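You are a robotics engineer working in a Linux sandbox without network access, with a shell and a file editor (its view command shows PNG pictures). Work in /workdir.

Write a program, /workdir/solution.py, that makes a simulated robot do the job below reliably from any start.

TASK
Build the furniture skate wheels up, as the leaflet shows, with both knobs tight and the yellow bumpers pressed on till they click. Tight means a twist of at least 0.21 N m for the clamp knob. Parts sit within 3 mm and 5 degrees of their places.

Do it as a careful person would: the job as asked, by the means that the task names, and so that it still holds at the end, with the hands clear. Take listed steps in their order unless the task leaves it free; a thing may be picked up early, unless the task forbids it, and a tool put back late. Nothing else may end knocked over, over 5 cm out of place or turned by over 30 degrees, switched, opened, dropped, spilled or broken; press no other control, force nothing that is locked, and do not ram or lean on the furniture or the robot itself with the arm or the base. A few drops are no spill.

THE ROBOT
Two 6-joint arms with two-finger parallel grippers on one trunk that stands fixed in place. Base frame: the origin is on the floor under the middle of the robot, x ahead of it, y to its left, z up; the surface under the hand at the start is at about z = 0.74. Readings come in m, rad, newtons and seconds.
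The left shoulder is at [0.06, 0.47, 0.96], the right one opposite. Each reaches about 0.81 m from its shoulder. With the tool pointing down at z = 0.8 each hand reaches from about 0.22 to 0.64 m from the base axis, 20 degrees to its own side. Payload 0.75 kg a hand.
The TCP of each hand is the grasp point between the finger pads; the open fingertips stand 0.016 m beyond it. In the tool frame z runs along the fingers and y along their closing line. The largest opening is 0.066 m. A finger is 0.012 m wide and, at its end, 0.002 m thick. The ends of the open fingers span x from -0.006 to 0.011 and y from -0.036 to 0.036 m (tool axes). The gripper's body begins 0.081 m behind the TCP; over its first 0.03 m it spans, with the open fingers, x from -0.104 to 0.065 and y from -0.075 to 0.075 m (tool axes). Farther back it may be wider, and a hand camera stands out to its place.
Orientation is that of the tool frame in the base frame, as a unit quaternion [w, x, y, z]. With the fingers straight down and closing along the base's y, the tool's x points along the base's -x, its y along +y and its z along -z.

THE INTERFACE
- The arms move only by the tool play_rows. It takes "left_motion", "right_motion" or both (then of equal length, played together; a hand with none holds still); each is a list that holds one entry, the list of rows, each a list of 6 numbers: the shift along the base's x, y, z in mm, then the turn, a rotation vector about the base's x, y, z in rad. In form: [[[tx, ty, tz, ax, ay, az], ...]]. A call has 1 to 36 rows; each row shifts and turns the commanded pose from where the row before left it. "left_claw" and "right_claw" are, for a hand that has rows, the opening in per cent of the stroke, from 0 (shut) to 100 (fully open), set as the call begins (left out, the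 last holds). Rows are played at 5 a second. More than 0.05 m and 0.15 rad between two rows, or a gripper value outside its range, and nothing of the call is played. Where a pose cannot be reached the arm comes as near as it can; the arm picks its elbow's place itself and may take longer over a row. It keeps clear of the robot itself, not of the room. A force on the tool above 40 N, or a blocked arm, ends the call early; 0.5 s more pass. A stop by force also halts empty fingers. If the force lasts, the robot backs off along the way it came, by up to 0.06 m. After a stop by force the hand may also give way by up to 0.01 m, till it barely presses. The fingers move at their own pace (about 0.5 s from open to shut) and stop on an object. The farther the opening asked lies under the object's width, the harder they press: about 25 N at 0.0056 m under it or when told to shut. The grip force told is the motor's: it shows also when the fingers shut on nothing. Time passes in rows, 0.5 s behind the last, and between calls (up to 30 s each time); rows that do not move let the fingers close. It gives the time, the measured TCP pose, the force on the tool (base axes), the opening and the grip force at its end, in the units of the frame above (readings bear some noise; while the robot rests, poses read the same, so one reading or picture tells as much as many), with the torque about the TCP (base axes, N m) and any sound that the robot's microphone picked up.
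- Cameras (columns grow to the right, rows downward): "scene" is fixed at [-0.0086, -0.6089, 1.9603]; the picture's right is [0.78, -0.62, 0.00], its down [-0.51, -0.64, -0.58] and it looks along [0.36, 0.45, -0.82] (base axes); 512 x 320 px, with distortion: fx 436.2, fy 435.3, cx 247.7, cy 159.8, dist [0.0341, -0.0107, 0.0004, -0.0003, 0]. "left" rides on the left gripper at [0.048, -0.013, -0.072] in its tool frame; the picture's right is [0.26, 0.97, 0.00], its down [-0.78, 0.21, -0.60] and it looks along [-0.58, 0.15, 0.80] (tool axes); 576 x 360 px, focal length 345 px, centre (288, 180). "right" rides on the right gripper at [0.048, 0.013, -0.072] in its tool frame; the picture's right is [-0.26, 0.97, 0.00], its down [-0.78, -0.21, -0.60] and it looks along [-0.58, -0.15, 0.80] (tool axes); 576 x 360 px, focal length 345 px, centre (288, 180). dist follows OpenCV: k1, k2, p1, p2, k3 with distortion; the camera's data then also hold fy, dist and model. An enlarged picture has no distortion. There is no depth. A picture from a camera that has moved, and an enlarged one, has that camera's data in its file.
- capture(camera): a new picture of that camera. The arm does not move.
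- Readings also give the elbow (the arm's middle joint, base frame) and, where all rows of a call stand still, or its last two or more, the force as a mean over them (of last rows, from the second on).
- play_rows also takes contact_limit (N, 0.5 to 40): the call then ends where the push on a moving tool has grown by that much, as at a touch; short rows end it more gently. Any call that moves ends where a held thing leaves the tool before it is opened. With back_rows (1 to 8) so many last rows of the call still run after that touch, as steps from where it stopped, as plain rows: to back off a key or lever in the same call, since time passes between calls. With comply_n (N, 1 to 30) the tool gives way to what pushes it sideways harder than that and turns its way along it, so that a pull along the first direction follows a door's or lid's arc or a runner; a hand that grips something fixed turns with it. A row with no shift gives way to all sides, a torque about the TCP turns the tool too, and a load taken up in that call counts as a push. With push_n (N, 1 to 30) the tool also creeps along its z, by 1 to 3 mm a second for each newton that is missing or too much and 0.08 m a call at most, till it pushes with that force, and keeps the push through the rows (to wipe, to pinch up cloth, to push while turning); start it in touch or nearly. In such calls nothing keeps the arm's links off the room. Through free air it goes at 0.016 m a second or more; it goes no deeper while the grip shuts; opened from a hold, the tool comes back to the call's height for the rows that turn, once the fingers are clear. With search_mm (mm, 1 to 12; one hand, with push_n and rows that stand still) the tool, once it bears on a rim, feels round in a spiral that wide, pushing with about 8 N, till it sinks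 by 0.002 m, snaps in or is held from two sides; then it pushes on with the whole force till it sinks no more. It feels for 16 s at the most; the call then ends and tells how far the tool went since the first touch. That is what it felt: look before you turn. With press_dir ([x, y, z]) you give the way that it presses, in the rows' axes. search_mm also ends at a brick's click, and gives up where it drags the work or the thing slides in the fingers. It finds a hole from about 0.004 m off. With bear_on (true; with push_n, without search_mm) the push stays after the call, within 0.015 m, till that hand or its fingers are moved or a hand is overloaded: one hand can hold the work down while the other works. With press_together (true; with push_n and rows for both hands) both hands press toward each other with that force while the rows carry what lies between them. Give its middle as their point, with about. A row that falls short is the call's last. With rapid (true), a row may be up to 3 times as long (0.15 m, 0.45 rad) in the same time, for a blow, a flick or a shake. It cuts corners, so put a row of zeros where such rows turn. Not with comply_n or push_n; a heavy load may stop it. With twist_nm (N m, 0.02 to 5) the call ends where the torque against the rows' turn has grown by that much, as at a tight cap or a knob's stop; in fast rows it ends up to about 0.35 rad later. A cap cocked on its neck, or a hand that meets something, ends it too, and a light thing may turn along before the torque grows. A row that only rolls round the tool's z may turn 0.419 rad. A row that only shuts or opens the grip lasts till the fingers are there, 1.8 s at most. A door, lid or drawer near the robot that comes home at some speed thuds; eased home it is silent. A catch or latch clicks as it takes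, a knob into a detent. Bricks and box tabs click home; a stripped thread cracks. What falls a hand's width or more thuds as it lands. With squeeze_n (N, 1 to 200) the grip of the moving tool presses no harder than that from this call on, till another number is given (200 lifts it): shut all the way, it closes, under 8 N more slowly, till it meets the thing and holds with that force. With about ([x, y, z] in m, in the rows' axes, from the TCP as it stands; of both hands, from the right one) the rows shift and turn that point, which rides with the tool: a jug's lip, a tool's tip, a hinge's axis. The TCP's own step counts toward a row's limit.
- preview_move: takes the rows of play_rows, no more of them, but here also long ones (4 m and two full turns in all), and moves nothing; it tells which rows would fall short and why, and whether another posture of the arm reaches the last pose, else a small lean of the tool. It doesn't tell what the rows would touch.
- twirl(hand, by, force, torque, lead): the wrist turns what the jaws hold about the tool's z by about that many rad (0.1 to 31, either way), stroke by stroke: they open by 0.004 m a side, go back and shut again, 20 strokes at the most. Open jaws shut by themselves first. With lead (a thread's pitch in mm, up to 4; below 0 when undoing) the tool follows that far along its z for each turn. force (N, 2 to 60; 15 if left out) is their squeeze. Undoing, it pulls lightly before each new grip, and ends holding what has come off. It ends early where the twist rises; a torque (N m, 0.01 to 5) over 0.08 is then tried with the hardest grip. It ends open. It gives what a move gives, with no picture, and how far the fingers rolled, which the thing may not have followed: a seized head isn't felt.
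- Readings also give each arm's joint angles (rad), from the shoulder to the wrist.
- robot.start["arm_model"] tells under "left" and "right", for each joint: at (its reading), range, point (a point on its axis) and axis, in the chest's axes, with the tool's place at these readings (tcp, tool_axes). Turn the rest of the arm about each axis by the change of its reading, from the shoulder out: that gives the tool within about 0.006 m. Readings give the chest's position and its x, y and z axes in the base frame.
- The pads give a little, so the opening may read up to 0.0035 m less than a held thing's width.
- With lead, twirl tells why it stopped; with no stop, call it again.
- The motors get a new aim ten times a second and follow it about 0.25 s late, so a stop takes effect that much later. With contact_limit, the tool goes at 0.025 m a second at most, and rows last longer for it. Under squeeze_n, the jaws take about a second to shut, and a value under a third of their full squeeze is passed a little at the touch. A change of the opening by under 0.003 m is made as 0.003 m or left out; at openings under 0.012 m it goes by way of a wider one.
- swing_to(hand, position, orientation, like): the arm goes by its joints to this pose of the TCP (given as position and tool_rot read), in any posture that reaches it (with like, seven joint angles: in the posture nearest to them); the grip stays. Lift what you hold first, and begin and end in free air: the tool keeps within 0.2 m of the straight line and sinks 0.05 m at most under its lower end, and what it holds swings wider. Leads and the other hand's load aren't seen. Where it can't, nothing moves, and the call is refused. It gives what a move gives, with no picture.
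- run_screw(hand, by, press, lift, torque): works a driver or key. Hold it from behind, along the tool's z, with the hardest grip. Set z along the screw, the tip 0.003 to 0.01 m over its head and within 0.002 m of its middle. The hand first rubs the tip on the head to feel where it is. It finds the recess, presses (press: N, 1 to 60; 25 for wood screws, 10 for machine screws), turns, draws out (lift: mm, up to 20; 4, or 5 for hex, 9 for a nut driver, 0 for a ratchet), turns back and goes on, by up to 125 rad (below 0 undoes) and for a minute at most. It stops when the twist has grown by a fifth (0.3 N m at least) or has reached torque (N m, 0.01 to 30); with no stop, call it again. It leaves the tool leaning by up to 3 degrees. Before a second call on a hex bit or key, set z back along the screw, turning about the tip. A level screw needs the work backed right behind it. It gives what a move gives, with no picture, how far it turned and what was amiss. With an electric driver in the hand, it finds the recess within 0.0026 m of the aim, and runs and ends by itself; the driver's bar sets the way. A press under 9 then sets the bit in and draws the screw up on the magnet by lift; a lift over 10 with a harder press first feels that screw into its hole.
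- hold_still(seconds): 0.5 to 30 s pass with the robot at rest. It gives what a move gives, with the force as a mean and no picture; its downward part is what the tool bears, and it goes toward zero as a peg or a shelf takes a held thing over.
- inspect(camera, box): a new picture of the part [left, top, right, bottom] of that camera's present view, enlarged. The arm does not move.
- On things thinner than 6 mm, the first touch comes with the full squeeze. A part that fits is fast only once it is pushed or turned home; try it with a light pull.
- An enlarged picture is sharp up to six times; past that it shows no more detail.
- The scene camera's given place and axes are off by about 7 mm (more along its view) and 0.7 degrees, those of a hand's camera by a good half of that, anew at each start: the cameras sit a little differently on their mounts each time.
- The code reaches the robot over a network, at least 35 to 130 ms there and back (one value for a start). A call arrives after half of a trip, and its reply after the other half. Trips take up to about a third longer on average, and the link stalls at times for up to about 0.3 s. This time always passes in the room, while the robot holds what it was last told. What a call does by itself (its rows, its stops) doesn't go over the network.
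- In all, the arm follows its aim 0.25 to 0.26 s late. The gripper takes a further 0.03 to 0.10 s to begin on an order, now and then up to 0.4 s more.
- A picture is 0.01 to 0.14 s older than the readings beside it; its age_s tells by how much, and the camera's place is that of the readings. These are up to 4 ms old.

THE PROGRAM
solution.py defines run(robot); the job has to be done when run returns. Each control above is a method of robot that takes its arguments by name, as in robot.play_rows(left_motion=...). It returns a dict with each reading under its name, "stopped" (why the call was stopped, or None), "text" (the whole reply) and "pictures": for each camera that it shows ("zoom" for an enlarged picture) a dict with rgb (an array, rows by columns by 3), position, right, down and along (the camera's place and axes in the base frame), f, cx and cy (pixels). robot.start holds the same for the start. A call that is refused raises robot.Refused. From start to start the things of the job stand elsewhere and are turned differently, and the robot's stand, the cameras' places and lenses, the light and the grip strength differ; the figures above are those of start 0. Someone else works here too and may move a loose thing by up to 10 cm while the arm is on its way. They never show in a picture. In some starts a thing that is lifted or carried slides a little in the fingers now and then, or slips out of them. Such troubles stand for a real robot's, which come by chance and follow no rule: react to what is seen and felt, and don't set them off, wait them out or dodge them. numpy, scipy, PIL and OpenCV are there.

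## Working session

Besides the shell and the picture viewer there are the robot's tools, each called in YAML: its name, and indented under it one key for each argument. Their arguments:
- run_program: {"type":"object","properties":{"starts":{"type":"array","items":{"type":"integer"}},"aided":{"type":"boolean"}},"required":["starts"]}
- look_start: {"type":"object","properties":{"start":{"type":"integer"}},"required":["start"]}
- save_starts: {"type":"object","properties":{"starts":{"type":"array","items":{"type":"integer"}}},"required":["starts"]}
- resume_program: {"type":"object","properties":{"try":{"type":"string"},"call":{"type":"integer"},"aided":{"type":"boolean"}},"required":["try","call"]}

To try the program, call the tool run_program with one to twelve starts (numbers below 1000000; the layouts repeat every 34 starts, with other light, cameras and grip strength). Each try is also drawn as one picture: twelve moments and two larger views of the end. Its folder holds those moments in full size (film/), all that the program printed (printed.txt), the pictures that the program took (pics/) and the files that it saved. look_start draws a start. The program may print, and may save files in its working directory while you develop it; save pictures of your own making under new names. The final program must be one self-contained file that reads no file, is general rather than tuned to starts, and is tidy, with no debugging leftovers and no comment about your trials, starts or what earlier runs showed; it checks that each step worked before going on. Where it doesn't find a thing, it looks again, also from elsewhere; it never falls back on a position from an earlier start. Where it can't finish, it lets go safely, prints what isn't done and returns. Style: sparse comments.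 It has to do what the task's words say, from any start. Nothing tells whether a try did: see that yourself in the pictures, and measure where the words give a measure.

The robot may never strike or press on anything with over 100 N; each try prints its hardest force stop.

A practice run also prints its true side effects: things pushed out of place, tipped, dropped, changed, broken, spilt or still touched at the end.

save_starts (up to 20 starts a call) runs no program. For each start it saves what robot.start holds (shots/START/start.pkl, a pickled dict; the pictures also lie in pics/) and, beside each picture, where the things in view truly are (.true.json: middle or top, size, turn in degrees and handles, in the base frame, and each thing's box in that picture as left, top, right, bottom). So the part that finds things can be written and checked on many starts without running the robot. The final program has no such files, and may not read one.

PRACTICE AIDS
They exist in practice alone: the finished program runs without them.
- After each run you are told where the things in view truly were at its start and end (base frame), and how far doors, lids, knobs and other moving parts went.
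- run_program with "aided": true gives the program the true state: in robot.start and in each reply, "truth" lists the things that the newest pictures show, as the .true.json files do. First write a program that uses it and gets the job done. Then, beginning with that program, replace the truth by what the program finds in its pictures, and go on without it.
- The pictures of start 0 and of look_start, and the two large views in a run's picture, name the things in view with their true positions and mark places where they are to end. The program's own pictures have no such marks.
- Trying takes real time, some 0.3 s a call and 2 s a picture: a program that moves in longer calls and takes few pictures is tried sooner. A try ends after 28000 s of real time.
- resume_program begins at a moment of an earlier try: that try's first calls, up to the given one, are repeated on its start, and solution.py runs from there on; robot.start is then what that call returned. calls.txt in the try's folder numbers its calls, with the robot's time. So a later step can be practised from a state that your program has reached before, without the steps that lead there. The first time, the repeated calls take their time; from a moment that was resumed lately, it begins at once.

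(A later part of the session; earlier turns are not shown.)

```bash
cd /workdir; cat src/e_find.py
```

```text
# ---------------------------------------------------------------- parts

class Kind:
    """A sort of part: its shape, how it can lie, how it can be held, and where it goes.

    grasps[hold, way] is the tool's pose in the part's frame. The ways of one hold
    differ only by a turn that the part's symmetry or its axle allows."""

    def __init__(self, name, solids, period, area, leans, falls, width, grasps, seats, level, guide):
        self.name, self.solids, self.period, self.area = name, solids, period, np.array(area) * MM ** 2
        self.colour, self.middle = solids[0].stuff, solids[0].middle
        self.corners = np.vstack([s.corners for s in solids])
        self.leans = [a * DEG for a in leans]
        self.falls = [exp(np.array(w) * DEG) for w in falls]
        self.width, self.grasps = width * MM, grasps
        self.parting = self.width + 9 * MM
        self.seats = [pose(np.r_[at, level] * MM) for at in seats]
        self.guide = (guide - level) * MM

    def resting(self, R, at):
        """Its pose when it is turned by R and let down with its coloured middle over a point."""
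        p = np.r_[(at - R @ self.middle)[:2], 0]
        P = self.corners @ R.T + p
        return pose(p + UP * (ground(P) - P[:, 2]).max(), R)

    def askew(self, grasp):
        """By how much a grasp of a long part is turned off square; the part yields as the fingers shut."""
        return wrap(np.arctan2(-grasp[..., 0, 1], grasp[..., 1, 1]), np.pi) * (self.solids is BAR)

    def opening(self, grasp):
        return np.minimum(self.width + 18 * MM + 0.03 * abs(self.askew(grasp)), 66 * MM)

    def like(self, T, other):
        """The same pose of the part, turned by its symmetry to be nearest to another."""
        yaw = yaw_of(inv(T) @ other)
        return T @ pose(R=rot(2, yaw - wrap(yaw, np.pi) if self.period == np.pi else yaw))


def ground(P):
    x, y = abs(P[..., 0]), abs(P[..., 1])
    return np.where((x < 0.1) & (y < 0.15), 0, np.where((x < BOARD_HALF[0]) & (y < BOARD_HALF[1]), BOARD_Z, TABLE_Z))


def grasps(height, depth, tilts, yaws, swings=(0,), shifts=(0,)):
    """Tool poses that bring the pads, depth behind the fingertips, to both sides of a point."""
    centre, pad = UP * height * MM, pose(np.array([-2.5, 0, depth - 16]) * MM)
    holds = np.array([aim(centre + (x * MM, 0, 0), 0, t * DEG) @ pad for t, x in grid(tilts, shifts)])
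    ways = np.array([about(rot(0, s * DEG) @ rot(2, a * DEG), centre) for a, s in grid(yaws, swings)])
    return ways @ holds[:, None]


TILTS, ALL_ROUND = np.arange(-60, 66, 5), np.arange(-180, 180, 5)
CASTORS = Kind("castor", CASTOR, np.pi, (300, 2600), [18], [], 50,
               grasps(34, 10, TILTS, (0, 180), np.arange(-60, 61, 20)), CASTOR_SEATS, 0, 8)
BARS = Kind("keeper bar", BAR, np.pi, (900, 4500), [19], [], 32,
            grasps(8, 4, TILTS, grid((0, 180), (0, -20, 20, -35, 35)).sum(1), shifts=(-12, 0, 12)), STUDS, 2, 29)
KNOBS = Kind("clamp knob", KNOB, np.pi / 3, (250, 1500), [], [(0, 92, 0)], 31,
             grasps(20, 6, ALL_ROUND, np.arange(0, 360, 15)), STUDS, 14, 29)
BUMPERS = Kind("bumper", BUMPER, 0, (450, 1700), [33], [(0, 90, 0)], 35,
               grasps(11, 5.5, ALL_ROUND, np.arange(0, 360, 15)), PEGS, 0, 12.5)
KINDS = (CASTORS, BARS, KNOBS, BUMPERS)


class Part:
    def __init__(self, kind, T):
        self.kind, self.T, self.seat = kind, T, None

    @property
    def middle(self):
        return apply(self.T, self.kind.middle)


# ---------------------------------------------------------------- finding things

def reaches(view, p, doubt):
    """Search widths in pixels for a thing whose place is known within doubt."""
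    first = np.clip(doubt * view.f / norm(p - view.T[:3, 3]), 4, 30)
    return np.geomspace(first, 2, int(np.log(first / 2) / 0.55) + 2).round().astype(int)


def hull(uv):
    """The convex outline of picture points, and its middle."""
    outline = cv2.convexHull(np.asarray(uv, np.float32))
    m = cv2.moments(outline)
    return outline, np.array([m["m10"], m["m01"]]) / max(m["m00"], 1e-6)


def patches(view, kind):
    """The outlines of the patches that have the kind's colour and about its size, and their places."""
    mask = (view.maps[kind.colour] > 0.5) & ~view.covered()
    mask = cv2.morphologyEx(mask.astype(np.uint8), cv2.MORPH_OPEN, np.ones((5, 5), np.uint8))
    for contour in cv2.findContours(mask, cv2.RETR_EXTERNAL, cv2.CHAIN_APPROX_SIMPLE)[0]:
        outline, uv = hull(contour)
        p = view.on_level(uv, BOARD_Z + kind.middle[2])
        area = cv2.contourArea(outline) * ((p - view.T[:3, 3]) @ view.T[:3, 2] / view.f) ** 2 / norm(view.rays(uv))
        if kind.area[0] < area < kind.area[1] and -0.32 < p[0] < 0.23 and abs(p[1]) < 0.56:
            yield outline, p


def lying_guesses(view, kind, outline, p):
    """Poses in which a part may lie there: how well each covers the patch, and the doubt about its tilt."""
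    yaws = [rot(2, a) for a in np.arange(0, kind.period, 15 * DEG)] or [np.eye(3)]
    turns = [(R, 2 * DEG) for R in yaws]
    for k in (0, 1):
        if abs(abs(p[k]) - BOARD_HALF[k]) < 0.04:
            axis = np.cross(UP, np.eye(3)[k] * np.sign(p[k]))
            turns += [(exp(axis * lean) @ R, 8 * DEG) for lean in kind.leans for R in yaws]
    turns += [(rot(2, a) @ R, 5 * DEG) for R in kind.falls for a in np.arange(12) * 30 * DEG]
    target = hull(outline)[1]
    for R, doubt in turns:
        T = kind.resting(R, p)
        for _ in range(2):
            middle = apply(T, kind.middle)
            shape, uv = hull(view.project(apply(T, kind.solids[0].corners)))
            T = kind.resting(R, view.on_level(view.project(middle) + target - uv, middle[2]))
        shared = cv2.intersectConvexConvex(shape + np.float32(target - uv), outline)[0]
        yield shared / (cv2.contourArea(shape) + cv2.contourArea(outline) - shared), T, doubt


def fit_part(view, kind, guess, cov, doubt):
    """Fits a part; shown is how much of it is in sight, score how much of that matches."""
    centre = apply(guess, kind.middle)
    fit = Fit([view], kind.solids, guess, cov, centre, reaches(view, centre, doubt))
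    P = apply(fit.T, kind.solids[0].points[::3])
    fit.shown = np.mean(view.holds(view.project(P)) & ~view.hidden(P, view.screens[:1]))
    fit.score = fit.share if fit.count > 8 else 0.0
    return fit


def find(view, kind, outline, p):
    """The best fit of a loose part to a patch."""
    fits = []
    for _, T, doubt in sorted(lying_guesses(view, kind, outline, p), key=lambda g: g[2] / 2 - g[0])[:8]:
        fit = fit_part(view, kind, T, spread((8 * MM, 8 * MM, doubt / 40), (doubt, doubt, 0.3)), 7 * MM)
        fit.rank = fit.score - doubt / 2
        fits.append(fit)
        if fit.rank > 0.92:
            break
    return max(fits, key=lambda f: f.rank)


def find_deck(view):
    """The deck's rough pose in the view's frame: wood with the dark mat all round it."""
    step, top = 4 * MM, 0.772
    xs, ys = np.arange(0.15, 1.0, step), np.arange(-0.6, 0.6, step)
    uv = view.project(grid(xs, ys, [top])).reshape(len(xs), len(ys), 2).astype(np.float32)
    wood, mat = (cv2.remap(view.maps[name] * ~view.covered(), uv, None, cv2.INTER_LINEAR) for name in ("wood", "mat"))
    best = (-np.inf, None)
    for yaw in np.arange(-20, 21, 4) * DEG:
        x, y, _ = abs(grid(np.arange(-45, 46), np.arange(-60, 61), [0]) * step @ rot(2, yaw)).T.reshape(3, 91, 121)
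        inside = (x < 0.1) & (y < 0.15)
        pattern = np.float32(inside) - (~inside & (x < 0.145) & (y < 0.21))
        _, score, _, (j, i) = cv2.minMaxLoc(cv2.filter2D(wood - mat, -1, pattern, borderType=cv2.BORDER_CONSTANT))
        best = max(best, (score, pose((xs[i], ys[j], top), rot(2, yaw))), key=lambda b: b[0])
    return best[1]


# ---------------------------------------------------------------- choosing grasps

BACK_OFF = pose(np.array([15, 0, -55]) * MM)


def room(poses, cloud, bodies):
    """For each tool pose, the least free space between the gripper and the things about it."""
    P = apply(poses, cloud)
    margin = np.broadcast_to(2 * MM + 0.05 * norm(cloud * (1, 0, 1) - UP * 16 * MM), P.shape[:2])
    free = P[..., 2] - ground(P) - margin + 2.2 * MM
    lo, hi = P.min((0, 1)) - 0.03, P.max((0, 1)) + 0.03
    for solids, T in bodies:
        for s in solids:
            middle = apply(T, s.middle)
            if s.bulky and (middle + s.radius > lo).all() and (middle - s.radius < hi).all():
                near = ((P - middle) ** 2).sum(-1) < (s.radius + 0.02) ** 2
                distance = (apply(inv(T), P[near]) @ s.planes[:, :3].T + s.planes[:, 3]).max(1)
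                free[near] = np.minimum(free[near], distance - margin[near])
    return free.min(1)


class Options:
    """What each grasp of a part at T costs an arm. Free space is checked only as it matters."""

    def __init__(self, arm, kind, T, bodies, rise=None):
        placing, askew = rise is not None, abs(kind.askew(kind.grasps))
        self.kind, self.poses, self.bodies = kind, T @ kind.grasps, bodies + [(kind.solids, T)]
        self.widths = np.where(placing, kind.parting, kind.opening(kind.grasps))
        self.q = arm.joints(self.poses)
        stages = (self.poses, self.poses @ BACK_OFF, raised(self.poses, rise or 0.03))
        spare = np.min([arm.spare(arm.joints(P)) for P in stages], 0)
        up = self.poses[..., 2, :3]
        sight, slant, lean = np.arccos(np.clip([-up @ arm.mount[:3, 2], up[..., 1], -up[..., 2]], -1, 1)) / DEG
        cost = (ramp(spare, 0.2, 0) ** 2 + (sight / (45 if placing else 70)) ** 2 + ((slant - 90) / 35) ** 2
                + (lean / 60) ** 2 + 4 * askew)
        self.open = (spare > 0) & (lean < 67) & ~(placing & (askew > 0.1))
        self.cost = np.where(self.open, cost, np.inf)

    def check(self, rank):
        chosen = self.open & (rank <= np.sort(np.where(self.open, rank, np.inf), None)[30]) & np.isfinite(rank)
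        if chosen.any():
            cloud = np.array([gripper(w) for w in self.widths[chosen]])
            free = np.minimum(*(room(self.poses[chosen] @ T, cloud, self.bodies) for T in (np.eye(4), BACK_OFF)))
            self.cost[chosen] += np.where(free > 0, ramp(free, 2 * MM, 0) * 0.5, np.inf)
            self.open &= ~chosen

    def least(self):
        while self.open.flat[self.cost.argmin()]:
            self.check(self.cost)
        return self.cost.min()

    def pair(self, puts):
        """The cheapest hold that serves both to pick here and to put there: its cost and the two grasps."""
        roll = abs(self.q[:, :, None, 5] - puts.q[:, None, :, 5])
        extra = np.where(roll > (2.6 if self.kind is CASTORS else 7), np.inf, 0.2 * roll)
        while True:
            cost = self.cost[:, :, None] + puts.cost[:, None] + extra
            hold, i, j = np.unravel_index(cost.argmin(), cost.shape)
            if np.isinf(cost.min()) or not (self.open[hold, i] or puts.open[hold, j]):
                return cost.min(), self.kind.grasps[hold, i], self.kind.grasps[hold, j]
            self.check(cost.min(2))
            puts.check(cost.min(1))
```

```bash
cd /workdir; cat src/f_job.py
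```

```text
# ---------------------------------------------------------------- the job

MAT_TINT = np.array([-0.01, -0.10])
SURVEY = np.array([(-90, 300), (60, 300), (-20, 420), (130, 400), (-170, 250), (110, 200), (-120, 430)]) * MM


def note(*words):
    pass


class Job:
    def __init__(self, robot):
        self.robot = robot
        self.arms = [Arm(robot, side, robot.start) for side in HANDS]
        self.parts, self.bench, self.active = [], BENCH, None

    # ---- looking

    def look(self, arm, held=None, shot=None, wide=False):
        """A new picture, with the hand's pose set right by what it shows of the bench."""
        view = arm.view(shot or arm.shoot())
        tool, doubt = arm.tool(), arm.doubt()
        hand = view.screens + ([(held.kind.solids, tool @ held.grip)] if held else [])
        loose = [(p.kind.solids, p.T) for p in self.parts if p.seat is None and p is not held]
        view.screens = hand + loose
        ahead = view.on_level(view.centre, 0)
        lever = np.c_[np.eye(3), np.cross(np.eye(3), ahead - tool[:3, 3]).T]
        size = np.sqrt(np.trace(lever @ doubt @ lever.T))
        offsets = [(0, 0)] if size < 7 * MM and not wide else grid((0, -1, 1), (0, -1, 1)) * min(size, 15 * MM)
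        fit = max((Fit([view], self.bench, np.eye(4), doubt, tool[:3, 3], reaches(view, ahead, 2.5 * size),
                       start=np.r_[d, 0, 0, 0, 0]) for d in offsets), key=lambda f: f.count)
        view.anchored = fit.share > 0.5 and fit.count > 30
        note("look", arm, view, fit)
        if view.anchored:
            view.T = inv(fit.T) @ view.T
            arm.learn(inv(fit.T) @ tool, fit.cov)
        view.cov = fit.cov if view.anchored else doubt
        view.screens = [(hand[0][0], arm.tool()), ([s for s in self.bench if s.bulky], np.eye(4))]
        return view

    def balance(self, arm, view):
        """Takes the camera's colour cast from the mat."""
        P = grid(np.arange(-140, 141, 10), np.arange(-420, 421, 10), [-17]) * MM
        uv = view.project(P)
        u, v = uv[view.holds(uv) & ~view.hidden(P, view.screens)].astype(int).T
        if len(u) > 50:
            arm.cast = np.median(view.tints[v, u], 0) - MAT_TINT

    def scan(self, view, kinds=KINDS):
        """Brings the list of loose parts up to date; returns those that the view shows."""
        seen = []
        for kind in kinds:
            for outline, p in patches(view, kind):
                if any(q.kind is kind and q.seat is not None and norm(q.middle[:2] - p[:2]) < 0.035 for q in self.parts):
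                    continue
                fit = find(view, kind, outline, p)
                note("found", kind, view, fit)
                if fit.score > (0.6 if fit.shown > 0.95 else 0.8) and fit.shown > 0.7:
                    seen.append(self.enter(kind, fit.T))
        return seen

    def enter(self, kind, T):
        new = Part(kind, T)
        for part in self.loose(kind):
            if norm(part.middle - new.middle) < 28 * MM:
                part.T = T
                return part
        self.parts.append(new)
        return new

    def loose(self, kind):
        return [p for p in self.parts if p.kind is kind and p.seat is None]

    def use(self, arm):
        if self.active not in (None, arm):
            self.park(self.active)
        self.active = arm

    def park(self, arm):
        q = np.array([-0.15 * arm.sign, -0.25, 1.9, 0, 1.35, np.clip(arm.q[5], -2.7, 2.7)])
        arm.travel(arm.tool(q), **arm.claw(0.066))

    def begin(self):
        """Each arm finds its camera's place, the deck, and the parts on its side."""
        for arm in self.arms:
            arm.calibrate(self.robot.start["pictures"][arm.side])
            self.park(arm)
        for arm in self.arms:
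            self.use(arm)
            for x, y in ((0.5, 0.17), (0.56, 0.1), (0.45, 0.25), (0.58, 0.25)):
                arm.base = np.eye(4)
                arm.travel(arm.overview(np.array([x, y * arm.sign]), 1.14))
                shot = arm.shoot()
                arm.base = inv(find_deck(arm.view(shot)))
                view = self.look(arm, shot=shot)
                if view.anchored:
                    self.balance(arm, view)
                    break
            else:
                raise Setback("the deck was not found")
            self.survey(arm)

    def survey(self, arm, kinds=KINDS, least=2):
        self.use(arm)
        for n, at in enumerate(SURVEY):
            missing = [k for k in kinds if 2 * sum(p.kind is k and p.T[1, 3] * arm.sign > 0 for p in self.parts) < len(k.seats)]
            if n >= least and not missing:
                break
            arm.travel(arm.overview(at * (1, arm.sign), 0.28))
            self.scan(self.look(arm))

    # ---- planning

    def options(self, arm, kind, T, part=None, rise=None):
        fixed = [s for s in self.bench + AROUND if s not in BOARD + DECK[:1]]
        loose = [(p.kind.solids, p.T) for p in self.parts if p.seat is None and p is not part]
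        return Options(arm, kind, T, [(fixed, np.eye(4))] + loose, rise)

    def spots(self, arm, part):
        """Free, flat places to set a part down for a new grasp, the handiest first."""
        P = np.vstack([grid(np.arange(-100, 101, 40), np.r_[-380:-200:40, 220:390:40], [0]),
                       grid([-215], np.arange(-360, 361, 60), [0]), grid((-50, 0, 50), [0], [0])]) * MM
        P[:, 2] = ground(P)
        shoulder = apply(arm.base, arm.chain.shoulder)
        others = [(p.middle, norm(p.kind.corners[:, :2]).max()) for p in self.parts if p is not part]
        own = norm(part.kind.corners[:, :2]).max()
        P = [p for p in P if all(norm(p[:2] - c[:2]) > own + r + 8 * MM for c, r in others)]
        for p in sorted(P, key=lambda p: abs(norm(p[:2] - shoulder[:2]) - 0.47) + 0.2 * norm(p - part.middle))[:14]:
            heading = np.arctan2(p[1] - shoulder[1], p[0] - shoulder[0])
            for turn in (30, -30, 60, -60, 0)[:5 if part.kind.period == np.pi else 1]:
                yield pose(p, rot(2, heading + arm.sign * turn * DEG))

    def plan(self, kind, seat):
        """The next transfer toward a seat: arm, part, goal, and the grasps to pick and to put."""
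        side = [p for p in self.loose(kind) if p.T[1, 3] * seat[1, 3] > 0] or self.loose(kind)
        puts = {arm: self.options(arm, kind, seat, rise=kind.guide + 0.012) for arm in self.arms}
        picks = {(arm, p): self.options(arm, kind, p.T, p) for arm in self.arms for p in side}
        plans = []
        for (arm, part), pick in picks.items():
            cost, first, last = pick.pair(puts[arm])
            plans.append((cost, arm, part, seat, first, last))
        best = min(plans, key=lambda plan: plan[0])
        setter = min(self.arms, key=lambda arm: puts[arm].least())
        floor = puts[setter].least()
        if np.isfinite(floor) and best[0] > floor + 3.5:
            arm, part = min(picks, key=lambda key: picks[key].least() + (key[0] is not setter))
            for spot in self.spots(setter, part) if np.isfinite(picks[arm, part].least()) else ():
                if self.options(setter, kind, spot, part).pair(puts[setter])[0] < floor + 2.5:
                    cost, first, last = picks[arm, part].pair(self.options(arm, kind, spot, part, 0.012))
                    if np.isfinite(cost):
                        best = (cost, arm, part, spot, first, last)
                        break
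        note("plan", kind, seat, best)
        if not np.isfinite(best[0]):
            raise Setback("no way to reach it")
        return best[1:]

    # ---- handling

    def refit(self, view, part, shift=4 * MM, turn=6 * DEG):
        fit = fit_part(view, part.kind, part.T, spread(shift, turn), 1.5 * np.max(shift))
        note("refit", part.kind, view, fit)
        return fit

    def pick(self, arm, part, grasp):
        kind, planned = part.kind, part.T
        self.use(arm)
        arm.load = np.zeros((0, 3))
        arm.travel(planned @ grasp @ BACK_OFF, **arm.claw(kind.opening(grasp)))
        view = self.look(arm)
        fit = self.refit(view, part, (4 * MM, 4 * MM, 1 * MM), np.array([2, 2, 5]) * DEG)
        if fit.score > 0.65:
            part.T = fit.T
        elif part not in self.scan(view, [kind]):
            self.parts.remove(part)
            raise Setback("it is no longer where it was")
        T = kind.like(part.T, planned)
        moved = gap(planned, T)
        if norm(moved[:3]) > 12 * MM or norm(moved[3:]) > 12 * DEG:
            raise Setback("it lies otherwise than it seemed")
        arm.line(T @ grasp @ pose(UP * -6 * MM))
        arm.line(T @ grasp)
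        note("at grasp", arm, T @ grasp)
        if norm(gap(arm.tool(), T @ grasp)[:3]) > 1.5 * MM:
            arm.settle(T @ grasp, 1.2 * MM, 2)
        width = arm.grip(0, squeeze_n=200)
        note("width", width)
        if not kind.width - 9 * MM < width < kind.width + 3 * MM:
            arm.grip(kind.opening(grasp))
            arm.line(arm.tool() @ BACK_OFF)
            raise Setback("the fingers did not close on it")
        part.grip = inv(arm.tool()) @ part.T @ pose(R=rot(2, kind.askew(grasp)))
        part.grip[1, 3] -= apply(part.grip, kind.middle)[1]
        arm.load = apply(part.grip, kind.corners)
        arm.line(raised(arm.tool(), 25 * MM), 12 * MM, touching=True)

    def in_hand(self, arm, part):
        """Looks how the part sits in the fingers and where the hand is."""
        kind = part.kind
        view = self.look(arm, part)
        tool = arm.tool()
        guess = tool @ part.grip
        fits = [fit_part(view, kind, T, spread(2.5 * MM, 4 * DEG), 4 * MM) for T in [guess] + [hanging(guess)] * (kind is CASTORS)]
        if max(f.score for f in fits) < 0.6:
            fits += [fit_part(view, kind, twist(np.r_[0, 0, 0, tool[:3, 1] * a], apply(guess, kind.middle)) @ guess,
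                              spread(5 * MM, 10 * DEG), 8 * MM) for a in np.array([0, -15, 15]) * DEG]
        fit = max(fits, key=lambda f: f.score)
        note("held", kind, view, fit)
        if fit.score > 0.4:
            part.grip = inv(tool) @ fit.T
        part.T = tool @ part.grip

    def aimed(self, part, tool, goal):
        """The tool's pose, near the given one, that brings the held part to goal."""
        return goal @ inv(part.kind.like(tool @ part.grip, goal)) @ tool

    def align(self, arm, part, hover):
        for n in range(5):
            self.in_hand(arm, part)
            miss = gap(part.kind.like(part.T, hover), hover)
            note("hover", miss)
            if norm(miss[:2]) < (0.5 + 0.2 * n) * MM and norm(miss[3:]) < (1 + 0.4 * n) * DEG and miss[2] < 3 * MM:
                break
            arm.settle(self.aimed(part, arm.tool(), hover))

    def put(self, arm, part, goal, grasp, guide):
        kind, hover = part.kind, raised(goal, guide + 4 * MM)
        arm.travel(self.aimed(part, hover @ grasp, raised(hover, 6 * MM)))
        arm.settle(self.aimed(part, arm.tool(), hover), tries=1)
        self.align(arm, part, hover)
        target = self.aimed(part, arm.tool(), goal)
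        if kind is KNOBS:
            target = raised(target, 9 * MM)
        arm.line(raised(target, -3 * MM), 4 * MM, touching=True)
        note("down", arm, target)
        self.in_hand(arm, part)
        note("hover", gap(kind.like(part.T, goal), goal))
        if kind is BUMPERS:
            for force in (6, 12, 18, 24, 30):
                arm.follow(arm.joints(np.array([target] * 2)), True, np.outer((force - 3, force), np.r_[-UP, 0, 0, 0]))
                note("press %d" % force, arm, target)
                if "click" in arm.reply["text"]:
                    break
            self.in_hand(arm, part)
            note("hover", gap(kind.like(part.T, goal), goal))
            arm.follow(arm.joints(np.array([target] * 2)), True)
        if kind is KNOBS:
            poses = about_upright(goal, -np.arange(5, 95, 5) * DEG) @ raised(target, -3 * MM)
            poses = poses[np.logical_and.accumulate(arm.spare(arm.joints(poses)) > 0)][:9]
            arm.trace(arm.posture(poses), 10 * MM, touching=True)
            note("turned %d" % len(poses), arm, poses[-1])
            self.in_hand(arm, part)
            note("hover", gap(kind.like(part.T, goal), goal))
        arm.grip(kind.parting)
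        arm.load = np.zeros((0, 3))
        arm.line(arm.tool() @ BACK_OFF, 12 * MM)
        fit = self.refit(self.look(arm), part)
        part.T = fit.T
        note("hover", gap(kind.like(part.T, goal), goal))

    def sweep(self, arm, knob):
        """The longest clockwise stroke about a knob, as poses of the tool in the knob's frame."""
        seat, best = knob.seat, []
        fixed = [([s for s in self.bench + AROUND if s not in BOARD + DECK[:1]], np.eye(4))]
        for tilt in sorted(range(-40, 41, 5), key=abs):
            poses = grasps(20, 6, [tilt], np.arange(720, 0, -10))[0]
            q = arm.joints(seat @ poses)
            fine = (arm.spare(q) > 0.01) & (arm.spare(arm.joints(raised(seat @ poses, 15 * MM))) > 0.01)
            fine &= abs(np.diff(q, axis=0, prepend=q[:1])).max(1) < 0.6
            if fine.any():
                fine[fine] = room(seat @ poses[fine], gripper(KNOBS.parting), fixed) > 0
            runs = ndimage.label(fine)[0]
            for k in range(1, runs.max() + 1):
                run = poses[runs == k]
                n = min(len(run) if len(run) < 7 else (len(run) - 1) // 6 * 6 + 1, 19)
                if n > len(best):
                    best = run[(len(run) - n) // 2:][:n]
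        return best

    def install(self, kind, seat):
        for _ in range(5):
            try:
                if not self.loose(kind):
                    self.survey(self.arms[int(seat[1, 3] < 0)], [kind], 0)
                arm, part, goal, first, last = self.plan(kind, seat)
                self.pick(arm, part, first)
                self.put(arm, part, goal, last, kind.guide if goal is seat else 0)
                if goal is seat:
                    part.seat = seat
                    if kind is not KNOBS:
                        self.bench = self.bench + [s.moved(kind.like(seat, part.T)) for s in kind.solids]
                    return part
            except Setback as why:
                print("%s: %s" % (kind.name, why))

    def build(self):
        self.begin()
        for kind in KINDS:
            first = self.active.sign
            for seat in sorted(kind.seats, key=lambda T: (-T[1, 3] * first, -T[0, 3])):
                self.install(kind, seat)


def about_upright(T, angles):
    return T @ pose(R=rot(2, angles)) @ inv(T)


def hanging(T):
    """A castor's pose once it has swung level about its axle."""
    return T @ about(rot(0, np.arctan2(-T[2, 1], T[2, 2])), UP * AXLE)


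def run(robot):
    Job(robot).build()
```

```bash
cd /workdir; for f in trace.py exp.py replay.py show.py fake.py dev.py truths.py; do echo "### $f"; cat $f; done
```

```text
### trace.py

# ---- dev tracing
import pickle, traceback, time as _time
np.set_printoptions(precision=1, suppress=True, linewidth=200)
PAD=0
_S=np.array([1000,1000,1000,1/DEG,1/DEG,1/DEG]); HOOK=[]; _R=[None]
def _f(v): return '['+' '.join('%.1f'%x for x in v)+']'
def note(what,*a):
    t='%3d %5.1f '%(len(_R[0].log)-1,_R[0].time)
    if what=='look':
        arm,view,fit=a; print(t+'look',arm.side,'share %.2f n %.0f'%(fit.share,fit.count),'x',_f(fit.x*_S),'sd',_f(np.sqrt(np.diag(fit.cov))*_S))
    elif what in('found','refit','held'):
        kind,view,fit=a
        if what!='found' or fit.score>0.45: print(t+'  '+what,kind.name,'sc %.2f n %.0f shown %.2f'%(fit.score,fit.count,fit.shown),'at',_f(fit.T[:3,3]*1000),'yaw %.0f lean %.1f'%(yaw_of(fit.T)/DEG,lean_of(fit.T)/DEG),'x',_f(fit.x*_S))
    elif what=='plan':
        kind,seat,(cost,arm,part,goal,first,last)=a
        d=lambda T:'lean %.0f q %s'%(np.arccos(-T[2,2])/DEG,(arm.joints(T)/DEG).round().astype(int))
        print(t+'PLAN',kind.name,_f(seat[:3,3]*1000),arm.side,'cost %.1f'%cost,'from',_f(part.T[:3,3]*1000),'STAGE '+_f(goal[:3,3]*1000) if goal is not seat else '',d(part.T@first),'->',d(goal@last))
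    elif len(a)==2 and isinstance(a[0],Arm):
        arm,T=a; print(t+'  '+what,'miss',_f(gap(arm.tool(),T)*_S),'F',arm.reply[arm.side+'_force'],'M',arm.reply[arm.side+'_wrist_torque'],'w %.1f'%(arm.width*1000),'eff',_f(arm.effort()[:3]),(arm.effort()[3:]).round(2).tolist())
    elif what=='hover': print(t+'  part off',_f(a[0]*_S))
    else: print(t+'  '+what,*a)
    for h in HOOK: h(what,*a)
class Recorder:
    def __init__(s,robot): s._r=robot; s.start=robot.start; s.Refused=robot.Refused; s.log=[('start',{},s._strip(robot.start))]; s.time=robot.start.get('time',0); _R[0]=s
    def _strip(s,r): return dict(r,pictures={k:{a:b for a,b in p.items() if a!='rgb'} for k,p in r.get('pictures',{}).items()})
    def __getattr__(s,name):
        def call(**k):
            r=getattr(s._r,name)(**k); s.log.append((name,k,s._strip(r))); s.time=r.get('time',s.time)
            odd=[l for l in r['text'].split('\n') if not l.startswith(('left_','right_','time','chest','left joints','right joints','taken')) and 'times; it' not in l]
            if odd or r['stopped']: print('%3d !'%(len(s.log)-1),r['stopped'],odd)
            return r
        return call
_run=run
def run(robot):
    rec=Recorder(robot)
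    try: (globals().get('experiment') or _run)(rec)
    except Exception: traceback.print_exc(file=__import__('sys').stdout)
    finally:
        if type(robot).__name__!='Replay': pickle.dump(rec.log,open('log.pkl','wb'))
        print('\n'*PAD+'calls %d time %.0f cpu %.0f'%(len(rec.log),rec.time,_time.process_time()))
### exp.py

KEY=[0.27, 0.1909, 0.2204, -0.0945]
def experiment(robot):
    k=int(np.argmin([abs(robot.start['pictures']['scene']['position'][0]-x) for x in KEY]))
    arm=Arm(robot,'right',robot.start); ch=arm.chain
    T=[aim(np.array([0.6,-0.105,0.83]),0,25*DEG),aim(np.array([0.6,-0.105,0.83]),0,45*DEG),aim(np.array([0.535,-0.105,0.83]),0.3,20*DEG),aim(np.array([0.535,-0.105,0.83]),0.3,40*DEG)][k]
    arm.trace(np.linspace(arm.q,arm.joints(raised(T,0.04)),30),0.03,**arm.claw(0.05))
    q0=ch.joints(T); print(k,(q0/DEG).round()); Rz=rot(2,-q0[0]); rng=np.random.default_rng(k)
    def go(*poses):
        rows=[]
        for P in poses: rows.append(gap(arm.command,P)); arm.command=P
        arm.call(np.array(rows))
    off=arm.offset.copy()
    def approach(G,h): go(*[nudged(raised(G,(h+d)*MM),off) for d in (25,45,45,33,22,13,6,2,0)])
    out={}
    def err(G,h): return gap(arm.read,raised(G,h*MM))
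    for n in range(7):
      for S in 'ABCD':
        G=pose(np.r_[rng.normal(0,1.5,2),0]*MM)@T; L=[]
        if S=='A':
            for _ in range(2): approach(G,0); e=err(G,0); off+=e*(0.6 if n else 1); L.append(e)
        else:
            base=off.copy(); approach(T,12); e=err(G,12); L.append(e); o=off.copy(); lead=np.zeros(6); P=nudged(raised(T,12*MM),off)
            for h in (8,4,0):
                d=e*(0.8,0.8,0,0,0,0)
                if S=='B': P2=nudged(raised(P,-4*MM),d)
                else:
                    J=ch.jacobian(arm.q); dq=np.zeros(6)
                    dq[[0,4]]=np.linalg.solve(J[:2][:,[0,4]],d[:2])
                    if S=='D':
                        new=np.where(abs(dq)>0.0005*np.array([1,1,1,1,3,1]),np.sign(dq),lead); dq=dq+(new-lead)*np.array([2,0,0,0,0,0])/1000; lead=new
                    P2=nudged(raised(P,-4*MM),J@dq)
                go(between(P,P2,2)[1],P2); P=P2; e=err(G,h); L.append(e)
        out.setdefault(S,[]).append([Rz@e[:3]*1000 for e in L])
    for S,v in out.items():
        v=np.array(v)[1:]; print(S,' | '.join('%s/%s'%(_f(v[:,i].mean(0)),_f(np.sqrt((v[:,i]**2).mean(0)))) for i in range(v.shape[1])))
### replay.py
"""Feeds a run's logged replies back to the program (the run's own copy, or the present one)."""
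import pickle,glob,os,sys,cv2,numpy as np,types,io,contextlib
class End(BaseException): pass
def load(run):
    run=glob.glob('/workdir/runs/%s*'%run)[0]
    log=pickle.load(open(run+'/log.pkl','rb')); files={}
    for f in sorted(glob.glob(run+'/pics/*.png')): files.setdefault(os.path.basename(f)[:-4].split('_',1)[1],[]).append(f)
    for n,k,r in log:
        for cam,p in r['pictures'].items(): p['file']=files[cam].pop(0)
    return log
def filled(r): return dict(r,pictures={c:dict(p,rgb=cv2.imread(p['file'])[:,:,::-1].copy()) for c,p in r['pictures'].items()})
class Replay:
    replay=True
    class Refused(Exception): pass
    def __init__(s,log,upto=None): s.log=log; s.i=0; s.upto=upto or len(log); s.start=filled(log[0][2])
    def __getattr__(s,name):
        def call(**k):
            s.i+=1
            if s.i>=min(len(s.log),s.upto+1): raise End
            if s.log[s.i][0]!=name: print('DIVERGED at',s.i,file=sys.stderr); raise End
            return filled(s.log[s.i][2])
        return call
def play(run,hook=None,upto=None,src=None,quiet=True):
    src=src or glob.glob('/workdir/runs/%s*/solution.py'%run)[0]
    m=types.ModuleType('m'); exec(compile(open(src).read(),src,'exec'),m.__dict__)
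    if hook: m.HOOK.append(lambda what,*a:hook(m,len(m._R[0].log)-1,what,*a))
    try:
        with contextlib.redirect_stdout(io.StringIO() if quiet else sys.stdout): m.run(Replay(load(run),upto))
    except End: pass
    return m
### show.py
import replay,cv2,sys,numpy as np
log=replay.load(sys.argv[1]); ids=[int(a) for a in sys.argv[2:]]; ims=[]
for i in ids:
    while not log[i][2]['pictures']: i+=1
    im=cv2.imread(list(log[i][2]['pictures'].values())[0]['file']); cv2.putText(im,str(i),(5,20),0,0.7,(0,255,0),2); ims.append(im)
n=3 if len(ims)>4 else 2
ims+=[ims[0]*0]*(-len(ims)%n)
cv2.imwrite('v/m.png',np.vstack([np.hstack(ims[i:i+n]) for i in range(0,len(ims),n)]))
### fake.py
"""A kinematic stand-in with a crude renderer-free world: checks planning only."""
from dev import *
def world(s):
    d=pickle.load(open(f'shots/{s}/start.pkl','rb'))
    class R: start=d
    job=Job(R)
    for a in job.arms: a.base=inv(deck_pose(s)); a.mount=inv(a.read)@View(d['pictures'][a.side]).T
    for n,c,yaw,tilt in truth_parts(s):
        k=[k for k in KINDS if k.name==n][0]; R_=rot(2,(yaw+90)*DEG)
        if tilt>60: R_=rot(1,-np.pi/2) if k is BUMPERS else rot(0,np.pi/2*-np.sign(c[1]))
        elif tilt>6:
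            j=0 if abs(abs(c[0])-.153)<abs(abs(c[1])-.439) else 1
            R_=exp(np.cross(UP,np.eye(3)[j]*np.sign(c[j]))*tilt*DEG)@R_
        T=pose(c,R_)@pose(-UP*CENTRE[n]*MM); job.parts.append(Part(k,k.resting(R_,apply(T,k.middle))))
    return job
if __name__=='__main__':
    import sys,time
    for s in map(int,sys.argv[1:]):
        job=world(s); out=[]; t=time.time()
        for kind in KINDS:
            for seat in sorted(kind.seats,key=lambda T:(-T[1,3],-T[0,3])):
                o=kind.name[0] if kind is not KNOBS else 'K'
                for _ in range(3):
                    try: arm,part,goal,first,last=job.plan(kind,seat)
                    except Setback as e: o+='XXX'; break
                    except ValueError: o+='none'; break
                    sg=lambda T:np.arccos(-T[2,2])/DEG*np.sign(T[2,0])
                    o+='%s%s%.0f/%.0f'%('' if arm.sign*seat[1,3]>0 else '!','' if goal is seat else '*',sg(part.T@first),sg(goal@last)); part.T=goal
                    if goal is seat: part.seat=seat; job.bench=job.bench+[x.moved(goal) for x in kind.solids]; break
                    o+='>'
                out.append(o)
        print(s,' '.join(out),'%.0fs'%(time.time()-t))
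### dev.py
from sol import *
import pickle,json,glob
from montage import montage
np.set_printoptions(precision=2,suppress=True,linewidth=200)
def draw(view,bodies,s=1.0,gamma=0.8,crop=None):
    im=(255*(view.rgb/255)**gamma).astype(np.uint8)[:,:,::-1]
    o=np.zeros(2)
    if crop is not None:
        x0,y0,x1,y1=[int(c) for c in crop]; x0=max(x0,0);y0=max(y0,0); im=im[y0:y1,x0:x1]; o=np.array([x0,y0])
    im=cv2.resize(im,None,fx=s,fy=s,interpolation=cv2.INTER_CUBIC)
    for k,b in enumerate(bodies):
        Q,n,w,st=view.outline(b[0],b[1])
        col=b[2] if len(b)>2 else [(0,255,0),(255,0,255),(255,255,0),(0,0,255)][k%4]
        for u in (view.project(apply(b[1],Q))+0.5-o)*s-0.5: cv2.circle(im,(int(u[0]*16),int(u[1]*16)),int(10 if s>1.4 else 6),col,-1,cv2.LINE_AA,4)
    return im
def tool(r,h):
    q=r[h+'_tool_rot']; return pose(r[h+'_position'],Rotation.from_quat([q[1],q[2],q[3],q[0]]).as_matrix())
def hand_shots(path):
    log=pickle.load(open(path,'rb')); last=None; out=[]
    for n,k,r in log:
        if 'left_position' in r: last=r
        if n=='start': out+=[(h,r['pictures'][h],r) for h in HANDS]
        elif k.get('camera') in HANDS: out.append((k['camera'],list(r['pictures'].values())[0],last))
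    return out
DECKS={**{s:(535,-20) for s in (0,1,9,13,19,20,25,31,32,33)},**{s:(535,30) for s in (2,10,14)},**{s:(585,30) for s in (3,7,11,15,16,22,26,28,29,30)},**{s:(535,-70) for s in (4,5,8,12,17,18,24)},6:(635,80),21:(585,-20),27:(585,-20),23:(535,-120)}
def deck_pose(s): return pose([DECKS[s%34][0]/1000,DECKS[s%34][1]/1000,0.772])
from scipy.spatial import cKDTree
def tune(make,params,items,free=None,rounds=4,reach=3,cov=None,sig=1.0,pose_prior=None,verbose=True):
    """items: list of [view,T,(extra)] ; make(params,extra)->solids. Joint fit of the shape parameters and poses."""
    free=free or list(params); cov=spread(0.01,0.1) if cov is None else cov
    for rnd in range(rounds):
        H=np.eye(len(free))/sig**2*0.05; g=np.zeros(len(free)); cache={}; tot=0;sq=0;sh=[]
        for it in items:
            v,T=it[:2]; ex=it[2] if len(it)>2 else None
            if ex not in cache: cache[ex]=[make(params,ex)]+[make({**params,k:params[k]+0.3},ex) for k in free]
            S=cache[ex]
            guess=T if pose_prior is None else it[3]
            f=Fit([v],S[0],T,cov,reaches=(reach+2,reach,2)); it[1]=T=f.T; sh.append(f.share)
            Q,n,w,st=v.outline(S[0],T)
            if len(Q)<10: continue
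            P=apply(T,Q); uv=v.project(P); off,clear=v.edges(uv,n,st,reach)
            w=w*clear/(1+(off/1.5)**2)**2
            Jp=np.array([((v.project(apply(twist(np.eye(6)[i]*1e-5,T[:3,3]),P))-uv)*n).sum(1)/1e-5 for i in range(6)]).T
            Js=[]
            for S2 in S[1:]:
                Q2,n2,_,_=v.outline(S2,T); uv2=v.project(apply(T,Q2))
                d,j=cKDTree(np.c_[Q2*1000,n2*8]).query(np.c_[Q*1000,n*8])
                Js.append(np.where(d<3,((uv2[j]-uv)*n2[j]).sum(1),0)/0.3)
            Js=np.array(Js).T
            Pi=np.linalg.inv(cov); A=(Jp.T*w)@Jp+Pi; B=(Jp.T*w)@Js; gp=(Jp.T*w)@off
            if pose_prior is not None: gp=gp+Pi@gap(T,guess)
            H+=(Js.T*w)@Js-B.T@np.linalg.solve(A,B); g+=(Js.T*w)@off-B.T@np.linalg.solve(A,gp)
            tot+=w.sum(); sq+=(w*off**2).sum()
        d=np.linalg.solve(H,g)
        for k,x in zip(free,d): params[k]+=float(np.clip(x,-1.5,1.5))
        if verbose and rnd in(0,rounds-1): print('rms %.2f share %.2f'%((sq/tot)**.5,np.mean(sh)),' '.join(f'{k}={params[k]:.2f}±{s:.2f}' for k,s in zip(free,np.sqrt(np.diag(np.linalg.inv(H))))))
    return params
def mount_of(start,h):
    v=View(start['pictures'][h]); T=tool(start,h); F=fingers(start[h+'_gripper_width'])
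    f=max((Fit([v],F,T@pose(np.array(o)*MM),spread(0.004,0.004),v.T[:3,3],reaches=(24,12,8,5,3)) for o in [(0,0,0),(0,0,5),(0,0,-5)]),key=lambda f:f.share)
    return inv(f.T)@v.T
def bench_views(path,s,hands=HANDS,skip_start=True):
    log=pickle.load(open(path,'rb')); M={h:mount_of(log[0][2],h) for h in HANDS}; out=[]
    for h,shot,r in hand_shots(path)[2 if skip_start else 0:]:
        if h not in hands: continue
        T=tool(r,h); v=View(shot,T@M[h]); v.screens=[(fingers(r[h+'_gripper_width']+0.0005),T)]
        out.append((h,v,r))
    return out,M
def truth_parts(s):
    seen={}
    for c in ['scene','left','right']:
        for t in json.load(open(f'shots/{s%34}/pics/000_{c}.true.json'))['things']:
            if 'yaw' in t and 'skate' not in t['name']: seen[(t['name'],tuple(t['centre']))]=t
    D=inv(deck_pose(s))
    return [(t['name'].replace('corner ',''),apply(D,t['centre']),t['yaw'],t['tilt']) for t in seen.values()]
def mkview(d):
    v=View(d['shot'],d['cam'],np.array(d['tint'])-(-0.01,-0.10) if np.ndim(d['tint']) else (0,0)); v.screens=[(fingers(d['w']+0.0005),d['tool']),(DECK[:1],np.eye(4))]; return v
CENTRE={'castor':21.5,'keeper bar':6,'clamp knob':13,'bumper':10}
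### truths.py
import json,sys
for s in map(int,sys.argv[1:]):
    seen={}
    for c in ['scene','left','right']:
        for t in json.load(open(f'shots/{s}/pics/000_{c}.true.json'))['things']:
            if 'yaw' in t: seen[(t['name'],tuple(t['centre']))]=t
    print('--',s)
    by={}
    for (n,c),t in sorted(seen.items()):
        by.setdefault(n,[]).append(f"({c[0]*1000:.0f},{c[1]*1000:.0f},{c[2]*1000:.0f} y{t['yaw']:.0f}"+(f" t{t['tilt']}" if t['tilt'] else '')+")")
    for n in by: print('  ',n[:12],' '.join(by[n]))
```

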